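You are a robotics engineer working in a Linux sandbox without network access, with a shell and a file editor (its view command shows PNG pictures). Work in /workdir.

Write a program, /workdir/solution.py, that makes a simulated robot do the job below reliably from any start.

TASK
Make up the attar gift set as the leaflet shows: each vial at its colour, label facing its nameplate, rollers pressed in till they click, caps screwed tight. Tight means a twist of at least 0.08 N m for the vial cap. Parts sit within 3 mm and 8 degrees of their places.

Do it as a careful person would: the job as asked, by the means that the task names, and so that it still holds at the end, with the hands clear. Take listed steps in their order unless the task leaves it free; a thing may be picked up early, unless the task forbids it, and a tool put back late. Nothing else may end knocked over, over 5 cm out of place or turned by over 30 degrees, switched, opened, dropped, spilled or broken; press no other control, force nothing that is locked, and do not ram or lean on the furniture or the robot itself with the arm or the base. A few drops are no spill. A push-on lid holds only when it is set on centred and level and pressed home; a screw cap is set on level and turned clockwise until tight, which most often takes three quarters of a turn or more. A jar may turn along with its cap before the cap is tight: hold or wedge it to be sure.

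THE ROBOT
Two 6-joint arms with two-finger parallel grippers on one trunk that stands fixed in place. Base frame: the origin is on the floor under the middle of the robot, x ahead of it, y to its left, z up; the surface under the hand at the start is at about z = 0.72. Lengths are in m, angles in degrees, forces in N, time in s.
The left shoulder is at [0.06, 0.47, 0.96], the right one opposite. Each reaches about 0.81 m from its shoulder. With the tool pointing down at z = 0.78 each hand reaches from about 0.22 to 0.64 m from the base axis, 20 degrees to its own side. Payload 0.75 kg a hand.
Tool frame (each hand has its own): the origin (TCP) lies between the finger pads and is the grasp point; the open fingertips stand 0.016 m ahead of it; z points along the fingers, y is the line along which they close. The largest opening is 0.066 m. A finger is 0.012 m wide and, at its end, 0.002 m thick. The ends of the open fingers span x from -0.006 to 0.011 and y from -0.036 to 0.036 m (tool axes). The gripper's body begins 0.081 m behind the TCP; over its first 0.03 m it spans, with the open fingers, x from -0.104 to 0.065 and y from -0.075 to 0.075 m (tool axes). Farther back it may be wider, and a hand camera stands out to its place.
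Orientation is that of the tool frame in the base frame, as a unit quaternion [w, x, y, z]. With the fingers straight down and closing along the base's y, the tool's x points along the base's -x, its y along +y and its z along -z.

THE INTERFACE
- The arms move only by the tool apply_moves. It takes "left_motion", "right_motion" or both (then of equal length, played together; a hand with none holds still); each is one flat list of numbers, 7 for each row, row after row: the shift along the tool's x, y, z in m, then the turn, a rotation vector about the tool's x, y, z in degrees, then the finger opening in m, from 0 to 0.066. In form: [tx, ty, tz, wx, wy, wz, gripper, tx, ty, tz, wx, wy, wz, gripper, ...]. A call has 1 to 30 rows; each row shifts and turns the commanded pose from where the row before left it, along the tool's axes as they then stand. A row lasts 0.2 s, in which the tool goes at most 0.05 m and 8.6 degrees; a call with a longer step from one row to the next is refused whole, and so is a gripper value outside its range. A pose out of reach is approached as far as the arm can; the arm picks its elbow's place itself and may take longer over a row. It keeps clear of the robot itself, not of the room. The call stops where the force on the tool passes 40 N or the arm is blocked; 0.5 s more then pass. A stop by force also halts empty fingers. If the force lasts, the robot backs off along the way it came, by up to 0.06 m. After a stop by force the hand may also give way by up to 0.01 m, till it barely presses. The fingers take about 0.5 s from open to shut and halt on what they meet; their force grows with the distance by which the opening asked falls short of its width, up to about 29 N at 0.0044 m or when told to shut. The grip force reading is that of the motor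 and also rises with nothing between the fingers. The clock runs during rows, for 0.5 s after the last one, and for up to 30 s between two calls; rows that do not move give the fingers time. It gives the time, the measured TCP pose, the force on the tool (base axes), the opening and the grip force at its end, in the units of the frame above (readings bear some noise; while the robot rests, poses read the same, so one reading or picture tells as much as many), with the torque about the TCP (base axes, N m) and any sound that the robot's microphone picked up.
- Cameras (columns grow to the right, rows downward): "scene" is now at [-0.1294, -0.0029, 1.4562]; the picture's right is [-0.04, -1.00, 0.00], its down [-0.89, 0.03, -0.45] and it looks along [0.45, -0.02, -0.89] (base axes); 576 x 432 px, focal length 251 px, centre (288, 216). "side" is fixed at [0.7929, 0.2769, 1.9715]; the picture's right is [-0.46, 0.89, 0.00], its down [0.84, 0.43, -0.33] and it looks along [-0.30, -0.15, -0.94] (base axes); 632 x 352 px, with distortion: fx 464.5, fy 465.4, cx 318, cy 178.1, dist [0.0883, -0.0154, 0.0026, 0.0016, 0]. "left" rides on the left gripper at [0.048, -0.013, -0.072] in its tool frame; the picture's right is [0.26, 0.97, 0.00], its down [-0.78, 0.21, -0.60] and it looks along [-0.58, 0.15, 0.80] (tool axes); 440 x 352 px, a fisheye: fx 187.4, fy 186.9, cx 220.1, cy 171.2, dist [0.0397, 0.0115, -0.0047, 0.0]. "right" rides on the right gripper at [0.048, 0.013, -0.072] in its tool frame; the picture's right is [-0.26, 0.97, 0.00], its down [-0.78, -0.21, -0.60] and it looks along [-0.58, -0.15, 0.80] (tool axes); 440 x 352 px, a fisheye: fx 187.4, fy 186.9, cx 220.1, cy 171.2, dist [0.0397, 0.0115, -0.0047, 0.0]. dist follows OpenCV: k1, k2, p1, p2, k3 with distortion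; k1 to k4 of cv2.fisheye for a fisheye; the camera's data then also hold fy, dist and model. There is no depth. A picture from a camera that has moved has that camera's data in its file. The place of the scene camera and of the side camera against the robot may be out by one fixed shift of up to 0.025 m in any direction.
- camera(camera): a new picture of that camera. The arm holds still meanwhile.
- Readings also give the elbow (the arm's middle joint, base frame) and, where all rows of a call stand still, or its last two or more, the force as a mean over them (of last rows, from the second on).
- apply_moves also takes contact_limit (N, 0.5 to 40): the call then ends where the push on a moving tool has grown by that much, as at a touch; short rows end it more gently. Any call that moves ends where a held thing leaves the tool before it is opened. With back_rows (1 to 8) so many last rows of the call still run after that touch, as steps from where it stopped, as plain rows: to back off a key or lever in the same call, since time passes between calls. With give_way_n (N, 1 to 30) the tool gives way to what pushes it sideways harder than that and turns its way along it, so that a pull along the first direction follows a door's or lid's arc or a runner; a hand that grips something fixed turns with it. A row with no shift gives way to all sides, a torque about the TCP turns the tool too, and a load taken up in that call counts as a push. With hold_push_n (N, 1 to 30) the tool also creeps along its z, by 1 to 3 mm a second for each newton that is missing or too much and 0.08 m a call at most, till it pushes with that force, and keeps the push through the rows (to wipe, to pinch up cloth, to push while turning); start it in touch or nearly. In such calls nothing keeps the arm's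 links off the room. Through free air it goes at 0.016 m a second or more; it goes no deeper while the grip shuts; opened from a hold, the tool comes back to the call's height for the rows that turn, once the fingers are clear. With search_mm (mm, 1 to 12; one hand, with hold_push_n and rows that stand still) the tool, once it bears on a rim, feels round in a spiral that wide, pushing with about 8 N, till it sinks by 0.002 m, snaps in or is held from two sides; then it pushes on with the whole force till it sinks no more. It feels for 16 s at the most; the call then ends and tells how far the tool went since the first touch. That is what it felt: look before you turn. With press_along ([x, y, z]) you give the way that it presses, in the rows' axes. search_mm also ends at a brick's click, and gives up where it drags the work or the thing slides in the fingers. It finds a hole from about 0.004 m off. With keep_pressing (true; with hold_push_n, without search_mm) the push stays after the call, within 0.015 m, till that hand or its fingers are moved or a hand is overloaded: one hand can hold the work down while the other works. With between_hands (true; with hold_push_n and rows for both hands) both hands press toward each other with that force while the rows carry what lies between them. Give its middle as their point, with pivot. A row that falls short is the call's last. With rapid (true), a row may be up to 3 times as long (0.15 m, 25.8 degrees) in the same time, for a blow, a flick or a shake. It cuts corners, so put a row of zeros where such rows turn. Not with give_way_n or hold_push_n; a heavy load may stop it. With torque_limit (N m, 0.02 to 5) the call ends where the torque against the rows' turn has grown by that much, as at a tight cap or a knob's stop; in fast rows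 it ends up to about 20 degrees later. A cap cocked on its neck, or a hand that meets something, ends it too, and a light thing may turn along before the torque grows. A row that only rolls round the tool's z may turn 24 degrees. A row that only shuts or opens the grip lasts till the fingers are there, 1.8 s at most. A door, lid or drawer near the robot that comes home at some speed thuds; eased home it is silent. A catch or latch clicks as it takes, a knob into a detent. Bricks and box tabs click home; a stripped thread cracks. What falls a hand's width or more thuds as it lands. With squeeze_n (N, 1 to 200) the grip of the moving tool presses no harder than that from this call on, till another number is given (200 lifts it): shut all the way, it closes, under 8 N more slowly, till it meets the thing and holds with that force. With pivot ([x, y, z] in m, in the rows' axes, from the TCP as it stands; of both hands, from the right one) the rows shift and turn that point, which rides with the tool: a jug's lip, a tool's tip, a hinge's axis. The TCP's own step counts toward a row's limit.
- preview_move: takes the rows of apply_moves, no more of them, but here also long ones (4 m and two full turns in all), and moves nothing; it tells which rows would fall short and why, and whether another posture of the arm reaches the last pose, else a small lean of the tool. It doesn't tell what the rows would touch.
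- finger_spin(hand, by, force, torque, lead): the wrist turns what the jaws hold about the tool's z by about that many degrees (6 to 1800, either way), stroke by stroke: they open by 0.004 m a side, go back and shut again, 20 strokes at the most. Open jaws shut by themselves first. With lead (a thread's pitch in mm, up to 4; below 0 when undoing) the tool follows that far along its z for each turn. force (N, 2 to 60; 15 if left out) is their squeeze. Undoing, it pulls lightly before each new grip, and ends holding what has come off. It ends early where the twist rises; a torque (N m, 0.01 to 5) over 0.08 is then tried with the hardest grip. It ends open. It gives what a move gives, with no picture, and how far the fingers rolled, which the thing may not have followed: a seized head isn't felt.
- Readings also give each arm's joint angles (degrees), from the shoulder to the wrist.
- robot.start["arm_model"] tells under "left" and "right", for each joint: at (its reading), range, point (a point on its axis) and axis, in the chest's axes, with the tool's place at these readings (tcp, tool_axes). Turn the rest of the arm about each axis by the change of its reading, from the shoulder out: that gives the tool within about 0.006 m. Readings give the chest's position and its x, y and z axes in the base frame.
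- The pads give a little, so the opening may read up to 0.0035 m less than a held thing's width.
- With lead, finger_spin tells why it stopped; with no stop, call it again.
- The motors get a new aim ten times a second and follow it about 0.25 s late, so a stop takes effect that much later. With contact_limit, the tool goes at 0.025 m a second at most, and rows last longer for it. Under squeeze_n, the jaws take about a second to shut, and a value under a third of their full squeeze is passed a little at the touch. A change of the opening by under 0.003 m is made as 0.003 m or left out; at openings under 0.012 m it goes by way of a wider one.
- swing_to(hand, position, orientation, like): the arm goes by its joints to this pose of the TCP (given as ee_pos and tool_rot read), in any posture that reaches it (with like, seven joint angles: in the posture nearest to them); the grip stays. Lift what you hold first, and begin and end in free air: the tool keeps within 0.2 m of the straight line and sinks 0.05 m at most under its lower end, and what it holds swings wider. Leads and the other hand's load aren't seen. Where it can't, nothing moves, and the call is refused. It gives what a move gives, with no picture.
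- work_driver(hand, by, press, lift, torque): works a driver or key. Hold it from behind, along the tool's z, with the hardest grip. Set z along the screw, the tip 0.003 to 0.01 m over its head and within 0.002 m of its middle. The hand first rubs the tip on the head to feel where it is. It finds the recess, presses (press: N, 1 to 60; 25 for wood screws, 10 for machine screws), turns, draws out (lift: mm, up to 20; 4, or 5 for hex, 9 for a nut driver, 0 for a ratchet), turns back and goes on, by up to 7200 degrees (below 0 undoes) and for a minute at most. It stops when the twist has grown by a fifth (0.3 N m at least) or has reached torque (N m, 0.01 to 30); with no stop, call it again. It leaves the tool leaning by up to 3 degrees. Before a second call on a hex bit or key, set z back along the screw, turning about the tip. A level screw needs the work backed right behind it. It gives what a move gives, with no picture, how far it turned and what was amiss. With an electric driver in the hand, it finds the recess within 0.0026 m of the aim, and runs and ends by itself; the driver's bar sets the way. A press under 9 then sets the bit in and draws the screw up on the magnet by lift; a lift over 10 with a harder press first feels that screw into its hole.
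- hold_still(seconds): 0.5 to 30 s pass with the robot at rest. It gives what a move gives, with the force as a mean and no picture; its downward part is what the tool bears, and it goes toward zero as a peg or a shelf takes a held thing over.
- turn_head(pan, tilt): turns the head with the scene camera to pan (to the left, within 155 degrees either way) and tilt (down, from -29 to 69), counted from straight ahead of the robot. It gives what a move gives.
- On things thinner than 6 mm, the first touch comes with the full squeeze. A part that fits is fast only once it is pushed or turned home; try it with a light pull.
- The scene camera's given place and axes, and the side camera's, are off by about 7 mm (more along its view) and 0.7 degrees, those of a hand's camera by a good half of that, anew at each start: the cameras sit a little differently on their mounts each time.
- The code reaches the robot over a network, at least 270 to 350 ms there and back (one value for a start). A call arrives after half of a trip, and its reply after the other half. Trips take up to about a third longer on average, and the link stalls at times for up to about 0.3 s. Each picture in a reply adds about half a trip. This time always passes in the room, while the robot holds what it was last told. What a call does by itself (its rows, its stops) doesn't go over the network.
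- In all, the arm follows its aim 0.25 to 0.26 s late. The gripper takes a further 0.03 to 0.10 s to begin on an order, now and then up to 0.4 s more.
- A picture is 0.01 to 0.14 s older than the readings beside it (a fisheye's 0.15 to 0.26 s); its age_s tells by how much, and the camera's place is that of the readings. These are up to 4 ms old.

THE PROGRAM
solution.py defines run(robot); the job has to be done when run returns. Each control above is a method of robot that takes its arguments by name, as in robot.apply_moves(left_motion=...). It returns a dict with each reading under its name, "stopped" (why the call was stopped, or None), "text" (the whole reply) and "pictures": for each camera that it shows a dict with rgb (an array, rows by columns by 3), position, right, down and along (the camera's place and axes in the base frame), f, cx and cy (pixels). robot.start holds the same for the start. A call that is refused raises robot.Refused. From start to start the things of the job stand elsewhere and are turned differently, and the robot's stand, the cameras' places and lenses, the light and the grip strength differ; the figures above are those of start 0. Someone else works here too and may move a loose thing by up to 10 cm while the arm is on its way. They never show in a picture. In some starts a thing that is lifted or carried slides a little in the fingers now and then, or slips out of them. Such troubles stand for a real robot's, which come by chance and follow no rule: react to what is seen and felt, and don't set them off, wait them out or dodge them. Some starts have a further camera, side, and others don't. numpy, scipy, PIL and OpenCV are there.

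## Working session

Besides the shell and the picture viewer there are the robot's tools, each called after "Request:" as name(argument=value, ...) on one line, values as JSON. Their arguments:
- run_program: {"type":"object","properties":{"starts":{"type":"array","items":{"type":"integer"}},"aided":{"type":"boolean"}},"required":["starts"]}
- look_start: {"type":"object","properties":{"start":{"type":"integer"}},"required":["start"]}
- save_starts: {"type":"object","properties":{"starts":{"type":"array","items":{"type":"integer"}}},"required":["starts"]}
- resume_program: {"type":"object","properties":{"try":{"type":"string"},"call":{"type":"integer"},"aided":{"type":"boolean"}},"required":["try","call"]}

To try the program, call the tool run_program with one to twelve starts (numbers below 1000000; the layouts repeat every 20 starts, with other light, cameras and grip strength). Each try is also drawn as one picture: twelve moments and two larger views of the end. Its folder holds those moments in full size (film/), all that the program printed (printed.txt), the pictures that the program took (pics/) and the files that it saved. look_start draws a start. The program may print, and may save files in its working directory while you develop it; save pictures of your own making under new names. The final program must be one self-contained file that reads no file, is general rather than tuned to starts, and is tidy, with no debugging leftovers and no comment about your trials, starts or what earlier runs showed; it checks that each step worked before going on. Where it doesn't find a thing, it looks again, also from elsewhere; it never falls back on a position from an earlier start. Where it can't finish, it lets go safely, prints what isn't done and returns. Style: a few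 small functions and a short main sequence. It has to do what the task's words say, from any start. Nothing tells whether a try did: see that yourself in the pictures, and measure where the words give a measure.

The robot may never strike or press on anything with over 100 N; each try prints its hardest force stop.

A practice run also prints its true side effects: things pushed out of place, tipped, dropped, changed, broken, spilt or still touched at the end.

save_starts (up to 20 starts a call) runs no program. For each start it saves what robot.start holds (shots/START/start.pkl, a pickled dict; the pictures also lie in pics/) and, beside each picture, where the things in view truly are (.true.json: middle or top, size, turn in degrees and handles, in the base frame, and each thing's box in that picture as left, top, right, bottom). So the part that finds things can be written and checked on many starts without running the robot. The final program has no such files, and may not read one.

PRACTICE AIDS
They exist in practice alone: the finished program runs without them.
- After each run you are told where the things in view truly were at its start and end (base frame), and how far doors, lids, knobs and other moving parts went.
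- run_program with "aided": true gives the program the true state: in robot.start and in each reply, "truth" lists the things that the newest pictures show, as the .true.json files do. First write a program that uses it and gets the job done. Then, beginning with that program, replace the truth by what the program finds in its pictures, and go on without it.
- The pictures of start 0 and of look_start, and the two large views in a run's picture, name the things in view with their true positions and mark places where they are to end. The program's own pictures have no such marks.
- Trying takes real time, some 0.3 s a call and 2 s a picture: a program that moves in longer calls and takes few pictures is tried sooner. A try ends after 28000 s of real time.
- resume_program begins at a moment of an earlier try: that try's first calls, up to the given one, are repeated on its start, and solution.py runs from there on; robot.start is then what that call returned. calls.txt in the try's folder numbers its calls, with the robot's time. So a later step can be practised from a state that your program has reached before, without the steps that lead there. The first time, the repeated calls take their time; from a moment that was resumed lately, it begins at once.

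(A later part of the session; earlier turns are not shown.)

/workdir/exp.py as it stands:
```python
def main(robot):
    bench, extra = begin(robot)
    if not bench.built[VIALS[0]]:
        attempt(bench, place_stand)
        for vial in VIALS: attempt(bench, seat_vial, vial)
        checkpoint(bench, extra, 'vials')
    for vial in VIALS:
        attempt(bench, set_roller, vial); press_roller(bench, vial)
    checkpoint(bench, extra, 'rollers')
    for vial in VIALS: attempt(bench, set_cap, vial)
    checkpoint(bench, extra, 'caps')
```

```bash
cd /workdir && ls && ls src && wc -l src/*.py harness.py exp.py && cat build.sh
```

```text
ba.py
build.sh
cal
cam.py
dev.py
devarm.py
err.py
exp.py
fits.pkl
fitstand.py
geo.py
harness.py
kin.py
layouts.py
mont.py
pics
runs
sheet.py
shots
show_truth.py
solution.py
src
start0
t1.py
t10.py
t11.py
t12.py
t13.py
t14.py
t15.py
t16.py
t17.py
t18.py
t19.py
t2.py
t20.py
t21.py
t22.py
t23.py
t24.py
t3.py
t4.py
t5.py
t6.py
t7.py
t8.py
t9.py
tags.py
v
a_geometry.py
b_camera.py
c_arm.py
d_stand.py
d_things.py
e_moves.py
f_bench.py
g_plan.py
h_hands.py
i_steps.py
  131 src/a_geometry.py
  174 src/b_camera.py
  147 src/c_arm.py
  103 src/d_stand.py
   96 src/d_things.py
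  161 src/e_moves.py
  178 src/f_bench.py
  149 src/g_plan.py
  131 src/h_hands.py
  142 src/i_steps.py
  141 harness.py
   11 exp.py
 1564 total
#!/bin/bash
cd /workdir
mkdir -p cal; for f in runs/*/cal_*.pkl; do [ -e "$f" ] && cp -n "$f" "cal/${f##*/cal_}"; done
for f in runs/*/ck_*.pkl; do [ -e "$f" ] && cp -n "$f" cal/; done
python - "$@" <<'PY'
import glob,sys
parts=[open(f).read().strip('\n') for f in sorted(glob.glob('src/[a-y]_*.py'))]
parts+=[open(f).read().strip('\n') for f in sys.argv[1:]]
open('solution.py','w').write('\n\n\n'.join(parts)+'\n')
PY
python -c "import solution"
```

```bash
cd /workdir && cat src/a_geometry.py src/b_camera.py src/c_arm.py
```

```text
"""Makes up the attar gift set: vials into the stand, rollers into the vials, caps screwed on."""
import itertools
from dataclasses import dataclass

import cv2
import numpy as np
from scipy.optimize import least_squares
from scipy.spatial.transform import Rotation
from scipy.stats import theilslopes

# ---------------------------------------------------------------- geometry and kinematics
MM, DEG = 0.001, np.pi / 180
UP = np.array([0.0, 0.0, 1.0])
TABLE = 0.72
SHOULDER = {"left": np.array([0.06, 0.47, 0.96]), "right": np.array([0.06, -0.47, 0.96])}
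UPPER_ARM, ARM_BEND, FOREARM, HAND = np.hypot(0.3, 0.06), np.arctan2(0.06, 0.3), 0.3, 0.1997
JOINT_MIN = np.array([-120, -95, 30, -165, 13, -169]) * DEG
JOINT_MAX = np.array([120, 65, 170, 165, 120, 169]) * DEG


def rot_y(a):
    return np.array([[np.cos(a), 0, np.sin(a)], [0, 1, 0], [-np.sin(a), 0, np.cos(a)]])


def rot_z(a):
    return np.array([[np.cos(a), -np.sin(a), 0], [np.sin(a), np.cos(a), 0], [0, 0, 1]])


def pose(position=(0, 0, 0), rotation=np.eye(3)):
    result = np.eye(4)
    result[:3, :3], result[:3, 3] = rotation, position
    return result


def level_pose(x, y, yaw, z=0.0):
    return pose((x, y, z), rot_z(yaw))


def inverse(T):
    return pose(-T[:3, :3].T @ T[:3, 3], T[:3, :3].T)


def apply(T, points):
    return np.asarray(points) @ T[:3, :3].T + T[:3, 3]


def shifted(T, shift):
    return pose(T[:3, 3] + shift, T[:3, :3])


def from_vector(v):
    """Pose from a shift and a rotation vector."""
    return pose(v[:3], cv2.Rodrigues(np.array(v[3:6], float))[0])


def turned(T, pivot, turn):
    """A pose turned about a point by a rotation vector."""
    return from_vector(np.r_[pivot, turn]) @ pose(-pivot) @ T


def to_vector(T):
    return np.r_[T[:3, 3], Rotation.from_matrix(T[:3, :3]).as_rotvec()]


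def unit(v):
    return v / np.maximum(np.linalg.norm(v, axis=-1, keepdims=True), 1e-12)


def wrap(angle, period=2 * np.pi):
    return (angle + period / 2) % period - period / 2


def heading(v):
    return np.arctan2(v[1], v[0])


def leaning(position, azimuth, lean, camera_above=False):
    """Tool pose that points down, leaning toward an azimuth, with the fingers closing level."""
    return pose(position, rot_z(azimuth) @ rot_y(np.pi - lean) @ rot_z(np.pi * camera_above))


def chain(hand, q):
    """The elbow, the wrist, the joint axes and the tool pose at joint angles q."""
    turret = rot_z(q[0])
    elbow = SHOULDER[hand] + UPPER_ARM * (turret @ rot_y(q[1] + ARM_BEND))[:, 2]
    forearm = turret @ rot_y(q[1] + q[2]) @ rot_z(q[3])
    wrist = elbow + FOREARM * forearm[:, 2]
    tool = forearm @ rot_y(q[4]) @ rot_z(q[5])
    axes = np.array([UP, turret[:, 1], turret[:, 1], forearm[:, 2], forearm[:, 1], tool[:, 2]])
    return elbow, wrist, axes, pose(wrist + HAND * tool[:, 2], tool)


def forward(hand, q):
    return chain(hand, q)[3]


def jacobian(hand, q):
    elbow, wrist, axes, tool = chain(hand, q)
    origins = np.array([SHOULDER[hand], SHOULDER[hand], elbow, wrist, wrist, wrist])
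    return np.hstack([np.cross(axes, tool[:3, 3] - origins), axes]).T


def solve_joints(hand, T):
    """Joint angles for a tool pose, or None where it is out of reach."""
    wrist = T[:3, 3] - HAND * T[:3, 2] - SHOULDER[hand]
    cosine = (wrist @ wrist - UPPER_ARM ** 2 - FOREARM ** 2) / (2 * UPPER_ARM * FOREARM)
    if abs(cosine) > 1:
        return None
    bend = np.arccos(cosine)
    lift = (np.arctan2(np.hypot(wrist[0], wrist[1]), wrist[2])
            - np.arctan2(FOREARM * np.sin(bend), UPPER_ARM + FOREARM * cosine))
    W = (rot_z(heading(wrist)) @ rot_y(lift + bend)).T @ T[:3, :3]
    return np.array([heading(wrist), lift - ARM_BEND, bend + ARM_BEND, np.arctan2(W[1, 2], W[0, 2]),
                     np.arccos(np.clip(W[2, 2], -1, 1)), np.arctan2(W[2, 1], -W[2, 0])])


def read_pose(reply, hand):
    rotation = Rotation.from_quat(np.roll(reply[hand + "_tool_rot"], -1))
    return pose(reply[hand + "_ee_pos"], rotation.as_matrix())


def read_joints(reply, hand):
    """The joint readings, with their rounding made up from the finer reading of the tool's pose."""
    q = np.delete(reply[hand + "_joint angles"], 2) * DEG
    if hand == "left":
        q *= [-1, 1, 1, -1, 1, -1]
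    read, model = read_pose(reply, hand), forward(hand, q)
    gap = np.r_[read[:3, 3] - model[:3, 3], to_vector(read @ inverse(model))[3:]]
    J, noise = jacobian(hand, q), np.diag(np.repeat([0.1 * MM, 0.1 * DEG], 3) ** 2)
    return q + J.T @ np.linalg.solve(J @ J.T + noise / (0.035 * DEG) ** 2, gap)


# ---------------------------------------------------------------- pictures and outline fitting
class Picture:
    """A hand camera's picture in linear light, scaled so that the table top reads (1, 1, 1)."""

    def __init__(self, shot, camera_pose):
        self.pose = camera_pose
        self.focal = np.array([shot["f"], shot["fy"]])
        self.centre = np.array([shot["cx"], shot["cy"]])
        self.lens = np.r_[shot["dist"][::-1], 1.0]
        light = (shot["rgb"].astype(np.float32) / 255) ** 2.2
        grid = np.mgrid[0.26:0.6:0.008, -0.36:0.44:0.008, TABLE:TABLE + 1:2].reshape(3, -1).T
        seen = self.sample(light, grid)
        seen = seen[(seen.min(1) > 0.06) & (seen.min(1) > 0.4 * seen.max(1))]
        self.light = light / (np.median(seen, 0) if len(seen) > 30 else np.float32(0.45))
        smooth = cv2.GaussianBlur(self.light, (0, 0), 1)
        black = (smooth.max(2) < 0.3) & (smooth.max(2) < 1.7 * smooth.min(2) + 0.012)
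        _, label, stats, _ = cv2.connectedComponentsWithStats(black.astype(np.uint8))
        robot = (stats[:, cv2.CC_STAT_AREA] > 2000)[label] & black
        self.free = 1 - cv2.dilate(robot.astype(np.uint8), np.ones((5, 5))).astype(np.float32)

    @property
    def eye(self):
        return self.pose[:3, 3]

    def pixels(self, points):
        local = apply(inverse(self.pose), points)
        radius = np.maximum(np.hypot(local[..., 0], local[..., 1]), 1e-9)
        angle = np.arctan2(radius, local[..., 2])
        scale = angle * np.polyval(self.lens, np.minimum(angle, 1.5) ** 2) / radius
        return local[..., :2] * scale[..., None] * self.focal + self.centre

    def rays(self, pixels):
        flat = (np.asarray(pixels, float) - self.centre) / self.focal
        angle = bent = np.maximum(np.linalg.norm(flat, axis=-1, keepdims=True), 1e-9)
        for _ in range(6):
            angle = bent / np.polyval(self.lens, angle ** 2)
        return np.concatenate([flat * np.sin(angle) / bent, np.cos(angle)], -1) @ self.pose[:3, :3].T

    def on_level(self, pixels, height):
        rays = self.rays(pixels)
        return self.eye + rays * ((height - self.eye[2]) / np.minimum(rays[..., 2:], -1e-3))

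    def sample(self, image, points):
        return lookup(image, self.pixels(points))


def lookup(image, pixels, how=cv2.INTER_LINEAR):
    """Values of an image at any array of pixel positions; zero outside it."""
    flat = pixels.reshape(-1, 2).astype(np.float32)
    padded = np.pad(flat, ((0, -len(flat) % 512 + 512), (0, 0))).reshape(-1, 512, 2)
    values = cv2.remap(image, padded, None, how).reshape((-1,) + image.shape[2:])
    return values[:len(flat)].reshape(pixels.shape[:-1] + image.shape[2:])


def box(x, y, z):
    """Corners of a box whose ranges are given in mm."""
    return np.array([[a, b, c] for a in x for b in y for c in z]) * MM


def lattice(x, y, z, spacing):
    """Points that fill a box whose ranges are given in mm."""
    spans = [np.linspace(a, b, int(np.ceil(abs(b - a) / spacing)) + 1) for a, b in (x, y, z)]
    return np.stack(np.meshgrid(*spans), -1).reshape(-1, 3) * MM


def lathe(*rings):
    """Points on circles about z, each given as (radius, z) in mm."""
    a = np.linspace(0, 2 * np.pi, 36, endpoint=False)
    return np.vstack([np.c_[r * np.cos(a), r * np.sin(a), np.full(36, z)] for r, z in rings]) * MM


def silhouette(corners, eye):
    """Those corners of a convex body that make its outline from the eye, clockwise as seen."""
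    along = unit(corners.mean(0) - eye)
    right = unit(np.cross(along, np.eye(3)[np.argmin(abs(along))]))
    rays = corners - eye
    flat = np.c_[rays @ right, rays @ np.cross(along, right)] / np.maximum(rays @ along, 1e-3)[:, None]
    return corners[cv2.convexHull((flat * 1000).astype(np.float32), returnPoints=False)[:, 0]]


def covered(points, corners, eye, margin=0.0):
    """Which points lie within a convex body's outline, widened by an angle."""
    ring = silhouette(corners, eye) - eye
    inward = unit(np.cross(ring, np.roll(ring, -1, 0)))
    return (unit(points - eye) @ inward.T).min(-1) > -margin


def outline(corners, eye, spacing=0.011):
    """Points and directions along a convex body's outline, about two pixels apart."""
    ring = silhouette(corners, eye)
    step = np.roll(ring, -1, 0) - ring
    length = np.linalg.norm(unit(ring + step - eye) - unit(ring - eye), axis=1)
    ends = np.cumsum(length)
    at = np.linspace(0, ends[-1], max(int(ends[-1] / spacing), 8), endpoint=False) + 0.1 * spacing
    side = np.minimum(np.searchsorted(ends, at), len(ring) - 1)
    share = 1 - (ends[side] - at) / np.maximum(length[side], 1e-9)
    return ring[side] + share[:, None] * step[side], unit(step[side])


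def model_edges(pieces, eye, blockers=()):
    """Visible outline points of a model: (corners, colour step going out, solid) for each piece."""
    rows = []
    for corners, step, solid in pieces:
        points, along = outline(corners, eye)
        keep = np.ones(len(points), bool)
        for other in [p[0] for p in pieces if solid and p[2] and p[0] is not corners] + list(blockers):
            keep &= ~covered(points, other, eye, 0.004)
        rows.append(np.c_[points, along, np.tile(step, (len(points), 1))][keep])
    return np.split(np.vstack(rows), 3, axis=1)


def find_edges(picture, at, tangent, step, reach):
    """For each pixel of an outline: the nearest fitting edge, its normal, whether found, whether in view."""
    normal = np.c_[tangent[:, 1], -tangent[:, 0]]
    offsets = np.arange(-reach - 1, reach + 1.01, 0.25)
    line = at[:, None] + offsets[:, None] * normal[:, None]
    profile = sum(lookup(picture.light, line + k * tangent[:, None], cv2.INTER_CUBIC) for k in (-1, 0, 1)) / 3
    change, offsets = profile[:, 6:] - profile[:, :-6], offsets[3:-3]
    signed = (change * unit(step)[:, None]).sum(2)
    slope = np.where(step.any(1)[:, None], signed, np.linalg.norm(change, axis=2))
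    contrast = slope / (profile[:, 3:-3].mean(2) + 0.15)
    free = lookup(picture.free, line)[:, 3:-3] > 0.99
    best = np.argmax(np.minimum(contrast, 0.5 + 0.3 * contrast) * free * np.exp(-0.5 * (offsets / reach) ** 2), 1)
    row = np.arange(len(at))
    for _ in range(4):
        best = np.clip(best, 1, len(offsets) - 2)
        best = best + np.argmax([slope[row, best + k] for k in (-1, 0, 1)], 0) - 1
    best = np.clip(best, 1, len(offsets) - 2)
    before, peak, after = (slope[row, best + k] for k in (-1, 0, 1))
    offset = offsets[best] + 0.125 * (before - after) / np.minimum(before - 2 * peak + after, -1e-9)
    in_view = free[:, len(offsets) // 2]
    found = in_view & free[row, best] & (peak >= np.maximum(before, after)) & (contrast[row, best] > 0.07)
    return at + offset[:, None] * normal, normal, found, in_view


@dataclass
class Fit:
    pose: np.ndarray
    score: float
    count: int
    information: np.ndarray


def fit_outline(pictures, pieces, start, sigma, reaches=(6, 4, 3, 2, 2), blockers=()):
    """Moves a model until its outline lies on the pictures' edges.

    sigma is how far the start may be off, in mm and degrees along the model's axes.
    Of several pictures, each may slide by about a pixel.
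    """
    slide = [0.5 if len(pictures) > 1 else 0.001] * (2 * len(pictures))
    prior = np.diag(1 / np.r_[np.array(sigma) * np.repeat([MM, DEG], 3), slide] ** 2)
    T, slides = start, np.zeros((len(pictures), 2))
    for reach in reaches:
        slopes, misses, visible = [], [], 0
        for k, picture in enumerate(pictures):
            local = inverse(T)
            points, along, step = model_edges(pieces, apply(local, picture.eye), [apply(local, b) for b in blockers])
            moved = [picture.pixels(apply(T @ from_vector(v), points)) + slides[k] for v in np.eye(7, 6) * 1e-5]
            tangent = unit(picture.pixels(apply(T, points + 1e-4 * along)) + slides[k] - moved[6])
            edge, normal, found, in_view = find_edges(picture, moved[6], tangent, step, reach)
            gaps = np.array([((edge - m) * normal).sum(1)[found] for m in moved]).T
            slopes.append(np.c_[(gaps[:, 6:] - gaps[:, :6]) / 1e-5, np.kron(np.eye(len(pictures))[k], normal[found])])
            misses.append(gaps[:, 6])
            visible += in_view.sum()
        slopes, misses, change = np.vstack(slopes), np.concatenate(misses), np.zeros(len(prior))
        drift = np.r_[to_vector(inverse(start) @ T), slides.ravel()]
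        for scale in reach * np.array([1, 0.5, 0.3, 0.2, 0.2]):
            weight = 1 / (1 + ((misses - slopes @ change) / scale) ** 2) / (0.3 * reach) ** 2
            information = slopes.T @ (weight[:, None] * slopes)
            change = np.linalg.solve(information + prior, slopes.T @ (weight * misses) - prior @ drift)
        T, slides, misses = T @ from_vector(change), slides + change[6:].reshape(-1, 2), misses - slopes @ change
    count = int((abs(misses) < 0.7).sum())
    return Fit(T, count / max(visible, 1), count, information[:6, :6])
# ---------------------------------------------------------------- one arm
STICTION = np.array([0.15, 0.85, 0.3, 0.15, 0.2, 0.15]) * DEG
TRUST, WIDENING = np.array([0.6, 0.9, 0.6, 0.5, 0.4, 0.5]), np.array([0.2, 0.35, 0.3, 0.1, 0.1, 0.1])
LEAST_TURN = np.array([0.04, 0.08, 0.1, 0.08, 0.06, 0.2]) * DEG
STIFFNESS = np.array([70, 260, 225, 30, 90, 10])
OPEN = 0.066


class Trouble(Exception):
    """A step did not work."""


class Arm:
    """An arm with soft, sticking joints whose readings are off by constant angles."""

    def __init__(self, robot, hand):
        self.robot, self.hand, self.reply = robot, hand, robot.start
        self.offset, self.mount, self.mount_error = np.zeros(6), None, np.zeros(6)
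        self.command, self.sag, self.stiction = self.readings, np.zeros(6), STICTION.copy()
        self.opening, self.sounds = OPEN, ""
        self.part, self.held = None, None

    @property
    def readings(self):
        return read_joints(self.reply, self.hand)

    @property
    def joints(self):
        return self.readings + self.offset

    @property
    def tool(self):
        return forward(self.hand, self.joints)

    @property
    def gap(self):
        return self.reply[self.hand + "_opening"]

    def look(self):
        shot = self.robot.camera(camera=self.hand)["pictures"][self.hand]
        if self.mount is None:
            axes = Rotation.from_matrix(np.column_stack([shot["right"], shot["down"], shot["along"]]))
            self.mount = inverse(forward(self.hand, self.readings)) @ pose(shot["position"], axes.as_matrix())
        return Picture(shot, self.tool @ self.mount @ from_vector(self.mount_error))

    def rows(self, start, end, stride):
        count = 1
        while True:
            poses = [forward(self.hand, q) for q in np.linspace(start, end, count + 1)]
            steps = np.array([to_vector(inverse(a) @ b) for a, b in zip(poses, poses[1:])])
            size = max(np.linalg.norm(steps[:, :3], axis=1).max() / stride,
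                       np.linalg.norm(steps[:, 3:], axis=1).max() / (8 * DEG), abs(end - start).max() / count / 0.2)
            if size <= 1:
                return [[*step[:3], *(step[3:] / DEG), self.opening] for step in steps]
            count = int(np.ceil(count * size))

    def send(self, rows, **options):
        for first in range(0, len(rows), 30):
            motion = [float(value) for row in rows[first:first + 30] for value in row]
            self.reply = self.robot.apply_moves(**{self.hand + "_motion": motion}, **options)
            self.sounds += self.reply["text"].partition("heard:")[2]
            if self.reply["stopped"]:
                self.command = self.readings
                return False
        return True

    def play(self, commands, stride=0.035, **options):
        """Plays joint commands as rows."""
        commands = [self.command] + list(commands)
        self.command = commands[-1]
        return self.send([row for a, b in zip(commands, commands[1:]) for row in self.rows(a, b, stride)], **options)

    def follow(self, path, stride=0.035, touching=False):
        """Leads the true joints along a path, with each command ahead by the joint's sag and stiction."""
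        start = last = self.joints
        commands, way = [], np.zeros(6)
        for q in path:
            before, way = way, np.sign(q - last) * (abs(q - last) > 0.5 * LEAST_TURN)
            lead = self.sag + way * self.stiction - self.offset
            if (way != before)[1:3].any() and abs(q - last).max() > 1.5 * DEG:
                commands.append(last + lead)
            commands.append(q + lead)
            last = q
        done = self.play(commands, stride)
        if done and not touching:
            self.learn(way, self.joints - start)
        return done

    def learn(self, way, moved):
        """Updates each joint's sag and stiction from how far it trails its command."""
        trail = self.command - self.readings - self.sag
        surplus = trail - np.where(way != 0, way * self.stiction, np.clip(trail, -self.stiction, self.stiction))
        if abs(moved).max() > 5 * DEG:
            self.sag += 0.8 * surplus
            return
        stuck = (way != 0) & (abs(moved) < 0.06 * DEG)
        surplus = (surplus + stuck * way * 0.1 * self.stiction) * TRUST
        self.sag += surplus * (1 - WIDENING)
        self.stiction = np.clip(self.stiction + way * surplus * WIDENING, 0.7 * STICTION, 1.5 * STICTION)

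    def line(self, target, stride=0.012, touching=False):
        """Moves the tool straight to a pose."""
        start = self.tool
        shift, turn = target[:3, 3] - start[:3, 3], to_vector(inverse(start) @ target) * [0, 0, 0, 1, 1, 1]
        count = int(max(np.linalg.norm(shift) / 0.02, np.linalg.norm(turn) / (6 * DEG))) + 1
        path = [self.solve(shifted(start @ from_vector(turn * k / count), shift * k / count))
                for k in range(1, count + 1)]
        return self.follow(path, stride, touching)

    def solve(self, target):
        q = solve_joints(self.hand, target)
        if q is None:
            raise Trouble("a pose is out of reach")
        return q

    def miss(self, target, point=(0, 0, 0)):
        """How far a point of the tool, and its orientation, are from where the target pose has them."""
        tool = self.tool
        return np.r_[apply(target, point) - apply(tool, point), to_vector(target @ inverse(tool))[3:]]

    def settle(self, target, point=(0, 0, 0), level=0.6 * MM, height=1.2 * MM, angle=1 * DEG, tries=12):
        """Nudges the joints until a point of the tool is in place; the wrist stands in for stuck joints."""
        weight = 1 / np.array([level, level, height, angle, angle, angle])
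        for _ in range(tries):
            miss = self.miss(target, point) * weight
            if max(np.hypot(*miss[:2]), abs(miss[2]), np.linalg.norm(miss[3:])) < 1:
                return True
            J = jacobian(self.hand, self.joints)
            J[:3] += np.cross(J[3:].T, self.tool[:3, :3] @ point).T
            J, best = J * weight[:, None], (np.inf, None)
            for free in itertools.product((0, 1), repeat=6):
                step = np.linalg.lstsq(J * free, miss, rcond=None)[0]
                cost = np.sum((J @ step - miss) ** 2) + np.dot([0.15, 0.5, 0.6, 0.1, 0.1, 0.05], free)
                if any(free) and cost < best[0] and (abs(step) >= LEAST_TURN * free).all():
                    best = cost, step
            if best[1] is None or not self.follow([self.joints + best[1]]):
                break
        return False

    def push(self, force):
        """Adds a downward force by leading each joint as far as its share of the load deflects it."""
        lead = jacobian(self.hand, self.joints)[2] * -force / STIFFNESS
        return self.play([self.command + lead] * 2, 0.005)

    def grip(self, opening, squeeze=200):
        self.opening = opening
        self.send([[0] * 6 + [opening]], squeeze_n=squeeze)
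```

```bash
cd /workdir && cat src/d_stand.py src/d_things.py src/e_moves.py
```

```text
# ---------------------------------------------------------------- the stand, and calibration on it
STAND_TOP = TABLE + 0.024
POCKET_X = {"rose": -56, "jasmine": 0, "khus": 56}
WOOD = np.array([0.6, 0.24, 0.11])
PLATE = {"rose": np.array([1.3, 0.03, 0.03]), "jasmine": np.array([1.7, 1.3, 0.1]), "khus": np.array([0.2, 0.7, 0.25])}
ANY = np.zeros(3)
STAND = ([(box((-88, 88), (-35.8, 35.8), (0,)), ANY, False)]
         + [(box((x - 12.7, x + 12.7), (-12.7, 12.7), (0,)), ANY, False) for x in POCKET_X.values()]
         + [(box((x - 16.15, x + 16.15), (-32, -17.8), (0.6,)), WOOD - PLATE[name], False)
            for name, x in POCKET_X.items()])


def top_view(picture, image, centre, half, height, cell):
    """An image laid out on a level, with x down the rows and y along the columns."""
    span = np.arange(-half, half, cell)
    x, y = np.meshgrid(centre[0] + span, centre[1] + span, indexing="ij")
    return picture.sample(image, np.dstack([x, y, np.full_like(x, height)]))


def stand_likeness(light):
    """How much pixels look like the stand at all, and like its red, yellow and green plate."""
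    red, green, blue = np.moveaxis(light + 0.02, -1, 0)
    rose = (red > 0.6) & (green < 0.13 * red)
    jasmine = (green > 0.8) & (red > green) & (blue < 0.3 * green)
    khus = green > 1.2 * red
    wood = (red > 1.6 * green) & (red > 2.2 * blue) & (red < 1.4)
    return np.dstack([wood | rose | jasmine | khus, rose, jasmine, khus]).astype(np.float32)


def match_stand(picture, centre, half, yaws):
    """The stand's rough pose, from a template laid over the picture's top view."""
    cell = 0.003
    likeness = stand_likeness(picture.light)
    likeness[..., 0] = (2 * likeness[..., 0] - 1) * picture.free
    view = top_view(picture, likeness, centre, half + 0.105, STAND_TOP, cell)
    grid, best = np.mgrid[-35:36, -35:36].transpose(1, 2, 0) * cell / MM, (-np.inf, None)
    for yaw in yaws:
        x, y = np.moveaxis(grid @ rot_z(yaw)[:2, :2], -1, 0)
        body = 1.5 * ((abs(x) < 88) & (abs(y) < 37)) - 0.5 * ((abs(x) < 104) & (abs(y) < 56))
        plates = [2.0 * ((abs(x - at) < 20) & (abs(y + 25) < 12)) for at in POCKET_X.values()]
        template = np.dstack([body] + plates).astype(np.float32)
        _, score, _, (column, row) = cv2.minMaxLoc(cv2.matchTemplate(view, template, cv2.TM_CCORR))
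        if score > best[0]:
            position = np.r_[centre[:2] + np.array([row, column]) * cell - half, STAND_TOP]
            best = score, pose(position, rot_z(yaw))
    return best[1]


def search_stand(picture, centre, half, yaws):
    """The best outline fit of the stand near a place, where the camera's pose is only roughly known."""
    rough = match_stand(picture, centre, half, yaws)
    fits = [fit_outline([picture], STAND, rough @ from_vector([0, 0, z, 0, 0, 0]), (10, 10, 15, 4, 4, 5),
                        (6, 5, 4, 3, 2, 2)) for z in (-0.012, 0, 0.012)]
    return max(fits, key=lambda fit: fit.count)


@dataclass
class View:
    arm: Arm
    readings: np.ndarray
    picture: Picture
    stand: np.ndarray = None
    weight: np.ndarray = None
    error: float = np.inf

    def take(self, fit):
        """Keeps a good fit as the stand's pose against the camera."""
        good = fit.score > 0.6 and fit.count > 80
        self.stand = inverse(self.picture.pose) @ fit.pose if good else None
        floor = np.diag(np.repeat([0.35 * MM, 0.12 * DEG], 3) ** 2)
        self.weight = np.linalg.cholesky(np.linalg.inv(9 * np.linalg.pinv(fit.information) + floor)).T
        return good

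    def camera(self):
        arm = self.arm
        return forward(arm.hand, self.readings + arm.offset) @ arm.mount @ from_vector(arm.mount_error)

    def misfit(self, stand):
        return self.weight @ to_vector(inverse(self.camera() @ self.stand) @ stand)


def adjust(arms, views, stand):
    """Sets the joint offsets and camera mounts so that all views agree; returns the stand's pose."""
    spread = np.r_[[2 * DEG] * 6, [4 * MM] * 3, [0.5 * DEG] * 3, 3 * MM, 3 * MM, 1 * DEG]
    spread = np.r_[np.tile(spread, len(arms)), 0.1, 0.1, 0.5]

    def unpack(x):
        middle, seen = stand @ level_pose(*(x * spread)[-3:]), {}
        for arm, values in zip(arms, (x * spread)[:-3].reshape(-1, 15)):
            arm.offset, arm.mount_error, seen[arm] = values[:6], values[6:12], middle @ level_pose(*values[12:])
        return middle, seen

    def misfits(x):
        seen = unpack(x)[1]
        gaps = np.array([view.misfit(seen[view.arm]) for view in views if view.stand is not None])
        return np.r_[(gaps / (1 + (gaps ** 2).sum(1, keepdims=True) / 9) ** 0.25).ravel(), x]

    start = np.r_[np.concatenate([np.r_[arm.offset, arm.mount_error, 0, 0, 0] for arm in arms]), 0, 0, 0] / spread
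    middle, seen = unpack(least_squares(misfits, start, max_nfev=25).x)
    for view in views:
        view.picture.pose = view.camera()
        view.error = np.inf if view.stand is None else np.linalg.norm(view.misfit(seen[view.arm]))
    return middle
# ---------------------------------------------------------------- the loose parts
@dataclass(eq=False)
class Kind:
    """A part's model, with the origin at its bottom and z toward its top.

    rests are the ways it can lie on a level; twins are the poses in which its outline is the same.
    A mark, which is seen from the side that mark_side points to, tells the twins apart.
    """
    name: str
    pieces: list
    radius: float
    length: float
    rests: dict
    twins: list
    mark_side: np.ndarray = None

    @property
    def hull(self):
        return np.vstack([corners[::3] for corners, _, _ in self.pieces] + [lathe((self.radius / MM, 0))[::6]])


def lying(radius, middle, tilt=0.0):
    return pose((0, 0, radius), rot_y((90 - tilt) * DEG)) @ pose((0, 0, -middle))


def vial_kind(name, colour):
    core = np.vstack([box((-9.5, 9.5), (-8.7, 8.7), (6.5, 43.5)), box((-8.7, 8.7), (-9.5, 9.5), (6.5, 43.5))])
    pieces = [(core, 1 - np.array(colour), True), (lathe((7.3, 50), (7.3, 60)), DARKER, True)]
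    return Kind(name, pieces, 0.012, 0.060, {"upright": pose(), "lying": lying(0.012, 0.025)},
                [level_pose(0, 0, k * np.pi / 2) for k in range(4)], np.array([0, -1, 0]))


DARKER = -np.ones(3)
VIALS = [vial_kind("rose", (1, 0.1, 0.11)), vial_kind("jasmine", (1, 0.8, 0.1)), vial_kind("khus", (0.2, 1, 0.4))]
ROLLER = Kind("roller", [(lathe((4.1, 0), (4.9, 8)), DARKER, True), (lathe((6.9, 8), (6.9, 16)), DARKER, True),
                         (lathe((4, 17), (3, 19), (1, 20.4)), ANY, True)], 0.007, 0.0205,
              {"lying": lying(0.007, 0.010), "tipped": lying(0.00725, 0.010, 19), "upright": pose()}, [pose()])
CAP = Kind("cap", [(lathe((11.2, 0), (11.2, 28), (10.6, 29.4), (9.2, 30)), np.array([-0.3, 0, 1]), True)], 0.0112, 0.030,
           {"lying": lying(0.0112, 0.015), "upright": pose()}, [pose(), pose((0, 0, 0.030), rot_y(np.pi))], -UP)


STAND_POINTS = lattice((-88, 88), (-36, 36), (-24, -24), 12)
STAND_KIND = Kind("stand", [(STAND_POINTS, ANY, True)], 0, 0, {}, [])
BALL = lathe((3, 13.3), (4.2, 16.3), (3.6, 18.4), (2.1, 19.9), (0.5, 20.5))
ROLLER_TOP = [(lathe((6.9, 16)), ANY, False), (BALL, -DARKER, False)]
NECK = [(lathe((7.3, 0)), DARKER, False), (lathe((5.2, 0)), -DARKER, False)]


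@dataclass(eq=False)
class Part:
    kind: Kind
    pose: np.ndarray
    score: float = 1.0

    @property
    def middle(self):
        return apply(self.pose, (0, 0, self.kind.length / 2))


def fit_resting(pictures, kind, rest, start, yaw_sigma=20):
    """Fits a part that rests on a level; start is a level pose under it."""
    pieces = [(apply(rest, corners), step, solid) for corners, step, solid in kind.pieces]
    fit = fit_outline(pictures, pieces, start, (4, 4, 0.6, 0.1, 0.1, yaw_sigma), (5, 3, 2, 2, 2))
    return Part(kind, fit.pose @ rest, fit.score)


def fit_anyhow(pictures, kind, spot, level=TABLE):
    """Fits of a part in all the ways it may rest near a spot, the best first."""
    parts = []
    for name, rest in kind.rests.items():
        span = (90 if kind in VIALS else 1) if name == "upright" else (180 if kind is CAP else 360)
        parts += [fit_resting(pictures, kind, rest, level_pose(*spot[:2], yaw * DEG, level)) for yaw in range(0, span, 30)]
    return sorted(parts, key=lambda part: -part.score)


def alike(a, b):
    """Whether two fits of a part mean the same pose, but for its twins."""
    axes = slice(0, 3) if a.kind in VIALS else slice(2, 3)
    return any(((a.pose @ twin)[:3, axes] * b.pose[:3, axes]).sum(0).min() > 0.88 for twin in a.kind.twins)


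def mark_seen(picture, kind, T):
    """From 1, where a picture shows the label's print or the cap's mouth where the pose T has it, to -1; 0 out of view."""
    if kind is ROLLER:
        return 0.0
    patch = apply(T, lathe((2, 0), (4.5, 0)) if kind is CAP else lattice((-7, 7), (-12, -12), (21, 42), 0.5))
    sight = picture.eye - patch.mean(0)
    facing = unit(sight) @ T[:3, :3] @ kind.mark_side
    if facing < 0.34 or np.linalg.norm(sight) > 0.23 or picture.sample(picture.free, patch).min() < 0.99:
        return 0.0
    light = picture.sample(picture.light, patch)
    if kind is CAP:
        return np.clip((0.25 - np.median(light[:, 0])) / 0.15, -1, 1)
    face = np.log(np.maximum(light.mean(1), 0) + 0.02).reshape(29, -1)
    lines = cv2.GaussianBlur(face, (0, 0), 1, sigmaY=2.5) - cv2.GaussianBlur(face, (0, 0), 4, sigmaY=2.5)
    return np.clip(2 * np.log(np.median(abs(lines)) / (0.053 * facing) + 0.01), -1, 1)
# ---------------------------------------------------------------- keeping clear of things
# Slices of one finger: z, the x range and the y range, in mm.
FINGER = np.vstack([lattice((x0, x1), (y0, y1), (z, z), 7) for z, x0, x1, y0, y1 in (
    (16, -3, 8, 0, 2), (12, -4, 9, 0, 3), (6, -5, 10, 0, 5.5), (0, -7, 12, 1, 8), (-8, -11, 14, 1, 12),
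    (-18, -15, 16, 2, 16), (-30, -20, 19, 4, 22), (-42, -25, 24, 5, 25), (-54, -27, 38, 5, 27), (-68, -27, 42, 5, 28))])
PALM = np.vstack([lattice((-30, 40), (-75, 75), (-81, -111), 30), lattice((-104, 65), (-35, 35), (-81, -141), 35),
                  lattice((-35, 35), (-35, 35), (-170, -230), 35), lattice((40, 65), (-30, 30), (-68, -68), 30)])


def finger_points(opening):
    finger = FINGER + [0, opening / 2, 0]
    return np.vstack([finger, finger * [1, -1, 1]])


def block(T, x, y, z, rounding=0):
    """An obstacle: a box whose ranges are given in mm in the frame T."""
    ranges = np.array([x, y, z]) * MM
    return inverse(T @ pose(ranges.mean(1))), (ranges[:, 1] - ranges[:, 0]) / 2 - rounding * MM, rounding * MM


def clearance(points, blocks):
    """The least distance from the points to the obstacles; below zero within one."""
    least = np.inf
    for into, half, rounding in blocks:
        beyond = abs(apply(into, points)) - half
        distance = np.linalg.norm(np.maximum(beyond, 0), axis=-1) + np.minimum(beyond.max(-1), 0) - rounding
        least = np.minimum(least, distance.min(-1))
    return least


def slab(height):
    return block(pose((0, 0, TABLE)), (-999, 1999), (-1999, 1999), (-999, height))


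def leaflet_block(x, yaw=0.0, y=(-999, 999)):
    return block(level_pose(x, 0, yaw, TABLE) @ pose(rotation=rot_y(25 * DEG)), (0, 300), y, (-99, 310))


PLATFORM = block(pose((0, 0, TABLE)), (-999, 190), (-999, 999), (-99, 115))
UNEXPLORED = (slab(95), PLATFORM, leaflet_block(0.62))


def reachable(hand, T):
    """Joint angles for a pose that lies well within the joints' ranges, or None."""
    q = solve_joints(hand, T)
    return q if q is not None and (q > JOINT_MIN).all() and (q < JOINT_MAX).all() else None


def body_points(hand, q):
    elbow, wrist, _, tool = chain(hand, q)
    return np.vstack([apply(tool, PALM), np.linspace(wrist, elbow, 8) - 0.035 * UP])


def arm_points(arm, q):
    carried = finger_points(max(arm.opening, arm.gap))
    if arm.part:
        carried = np.vstack([carried, apply(arm.held, arm.part.kind.hull)])
    return np.vstack([body_points(arm.hand, q), apply(forward(arm.hand, q), carried)])


def travel(arm, target, blocks=UNEXPLORED):
    """Goes by the joints to a pose in free air, rising on the way as far as needed."""
    start, goal = arm.joints, arm.solve(target)

    def room(a, b):
        count = int(abs(b - a).max() / (5 * DEG)) + 3
        return clearance(np.vstack([arm_points(arm, q) for q in np.linspace(a, b, count)]), blocks)

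    needed = min(room(start, start), room(goal, goal), 0.016) - 0.003
    for rise in np.array([0, 2.5, 5, 8, 12, 17, 23, 32]) * DEG:
        path = [start, start - [0, rise, 0, 0, 0, 0], goal - [0, rise, 0, 0, 0, 0], goal]
        if room(path[1], path[2]) > needed:
            break
    if not arm.follow(path[1:] if rise else [goal]):
        raise Trouble("the arm was stopped on its way")


def viewpoint(arm, target, distance, rotation, aside=0.18):
    """The tool pose with that orientation whose camera sees the target clear of the fingers."""
    eye = np.array([0.048, -0.013 if arm.hand == "left" else 0.013, -0.072])
    return pose(target - rotation @ (eye + distance * unit(np.array([-aside, 0, 1]))), rotation)


def viewpoints(arm, target, distances):
    """All reachable poses for looking at a target from above, with their joint angles."""
    outward, found = heading(target - SHOULDER[arm.hand]), []
    for distance, aside, turn, lean, roll in itertools.product(
            distances, (0.15, 0.4), range(-160, 181, 20), range(0, 61, 15), range(6)):
        rotation = leaning(target, outward + turn * DEG, lean * DEG)[:3, :3] @ rot_z(roll * np.pi / 3)
        if (rotation @ unit(np.array([-aside, 0, 1])))[2] < -0.6 and (lean or 0 <= turn < 60):
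            T = viewpoint(arm, target, distance, rotation, aside)
            found.append((T, reachable(arm.hand, T)))
    return [(T, q) for T, q in found if q is not None]


def look_at(arm, target, distances, blocks, dislike):
    """A picture of a target from the clear viewpoint whose line of sight is disliked least."""
    def cost(option):
        T, q = option
        return dislike(unit(apply(T, arm.mount[:3, 3]) - target)) + 0.15 * np.linalg.norm((q - now) * [1, 1, 1, 1, 1, 0.4])

    now = arm.joints
    for T, q in sorted(viewpoints(arm, target, distances), key=cost):
        if clearance(arm_points(arm, q), blocks) > 0.015:
            travel(arm, T, blocks)
            return arm.look()
    raise Trouble("there is no place to look from")


def park(arm):
    place = leaning(SHOULDER[arm.hand] + [0.34, 0, 0.02], 0, 0)
    if np.linalg.norm(arm.tool[:3, 3] - place[:3, 3]) > 0.03:
        travel(arm, place)


# ---------------------------------------------------------------- calibration
def find_stand(arm):
    """Looks for the stand from above, from several places if need be."""
    for x, y, turn in ((0.46, 0, 0), (0.40, 0.08, 20), (0.50, 0, -15), (0.36, -0.05, 0)):
        middle = np.array([x, y, STAND_TOP])
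        rotation = leaning(middle, heading(middle - SHOULDER[arm.hand]) + turn * DEG, 25 * DEG)[:3, :3]
        travel(arm, viewpoint(arm, middle, 0.27, rotation))
        fit = search_stand(arm.look(), middle, 0.18, np.arange(0, 360, 4) * DEG)
        if fit.score > 0.6 and fit.count > 80:
            return level_pose(*fit.pose[:2, 3], heading(fit.pose[:, 0]), STAND_TOP)
    raise Trouble("the stand was not found")


def varied(options, count):
    """So many viewpoints whose postures differ most, in an order that is short to travel."""
    features = np.array([np.r_[2 * q[:5], np.cos(q[5]), np.sin(q[5])] for _, q in options])
    chosen = [int(np.argmin(np.linalg.norm(features - features.mean(0), axis=1)))]
    while len(chosen) < count:
        chosen.append(int(np.argmax(np.linalg.norm(features[:, None] - features[chosen], axis=2).min(1))))
    return [options[i][0] for i in sorted(chosen, key=lambda i: options[i][1][5])]


def calibrate(arms):
    """Learns where each hand truly is from many looks at the stand; returns the stand's pose."""
    for _ in range(3):
        views = []
        for arm in arms[::-1]:
            park(arm)
        for count, arm in enumerate(arms, 1):
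            stand = find_stand(arm)
            options = [(T, q) for T, q in viewpoints(arm, stand[:3, 3], (0.19, 0.22))
                       if clearance(arm_points(arm, q), UNEXPLORED) > 0.025]
            for T in varied(options, 9):
                travel(arm, T)
                views.append(View(arm, arm.readings, arm.look()))
                views[-1].take(search_stand(views[-1].picture, stand[:3, 3], 0.045,
                                            heading(stand[:, 0]) + np.arange(-10, 11, 2) * DEG))
                if any(view.stand is not None for view in views):
                    stand = adjust(arms[:count], views, stand)
            park(arm)
        for view in views:
            view.take(fit_outline([view.picture], STAND, stand, (3, 3, 3, 2, 2, 2), (4, 3, 2, 2)))
        stand = adjust(arms, views, stand)
        if all(sum(view.error < 4 for view in views if view.arm is arm) >= 7 for arm in arms):
            return stand, views
    raise Trouble("the hand cameras could not be calibrated")
```

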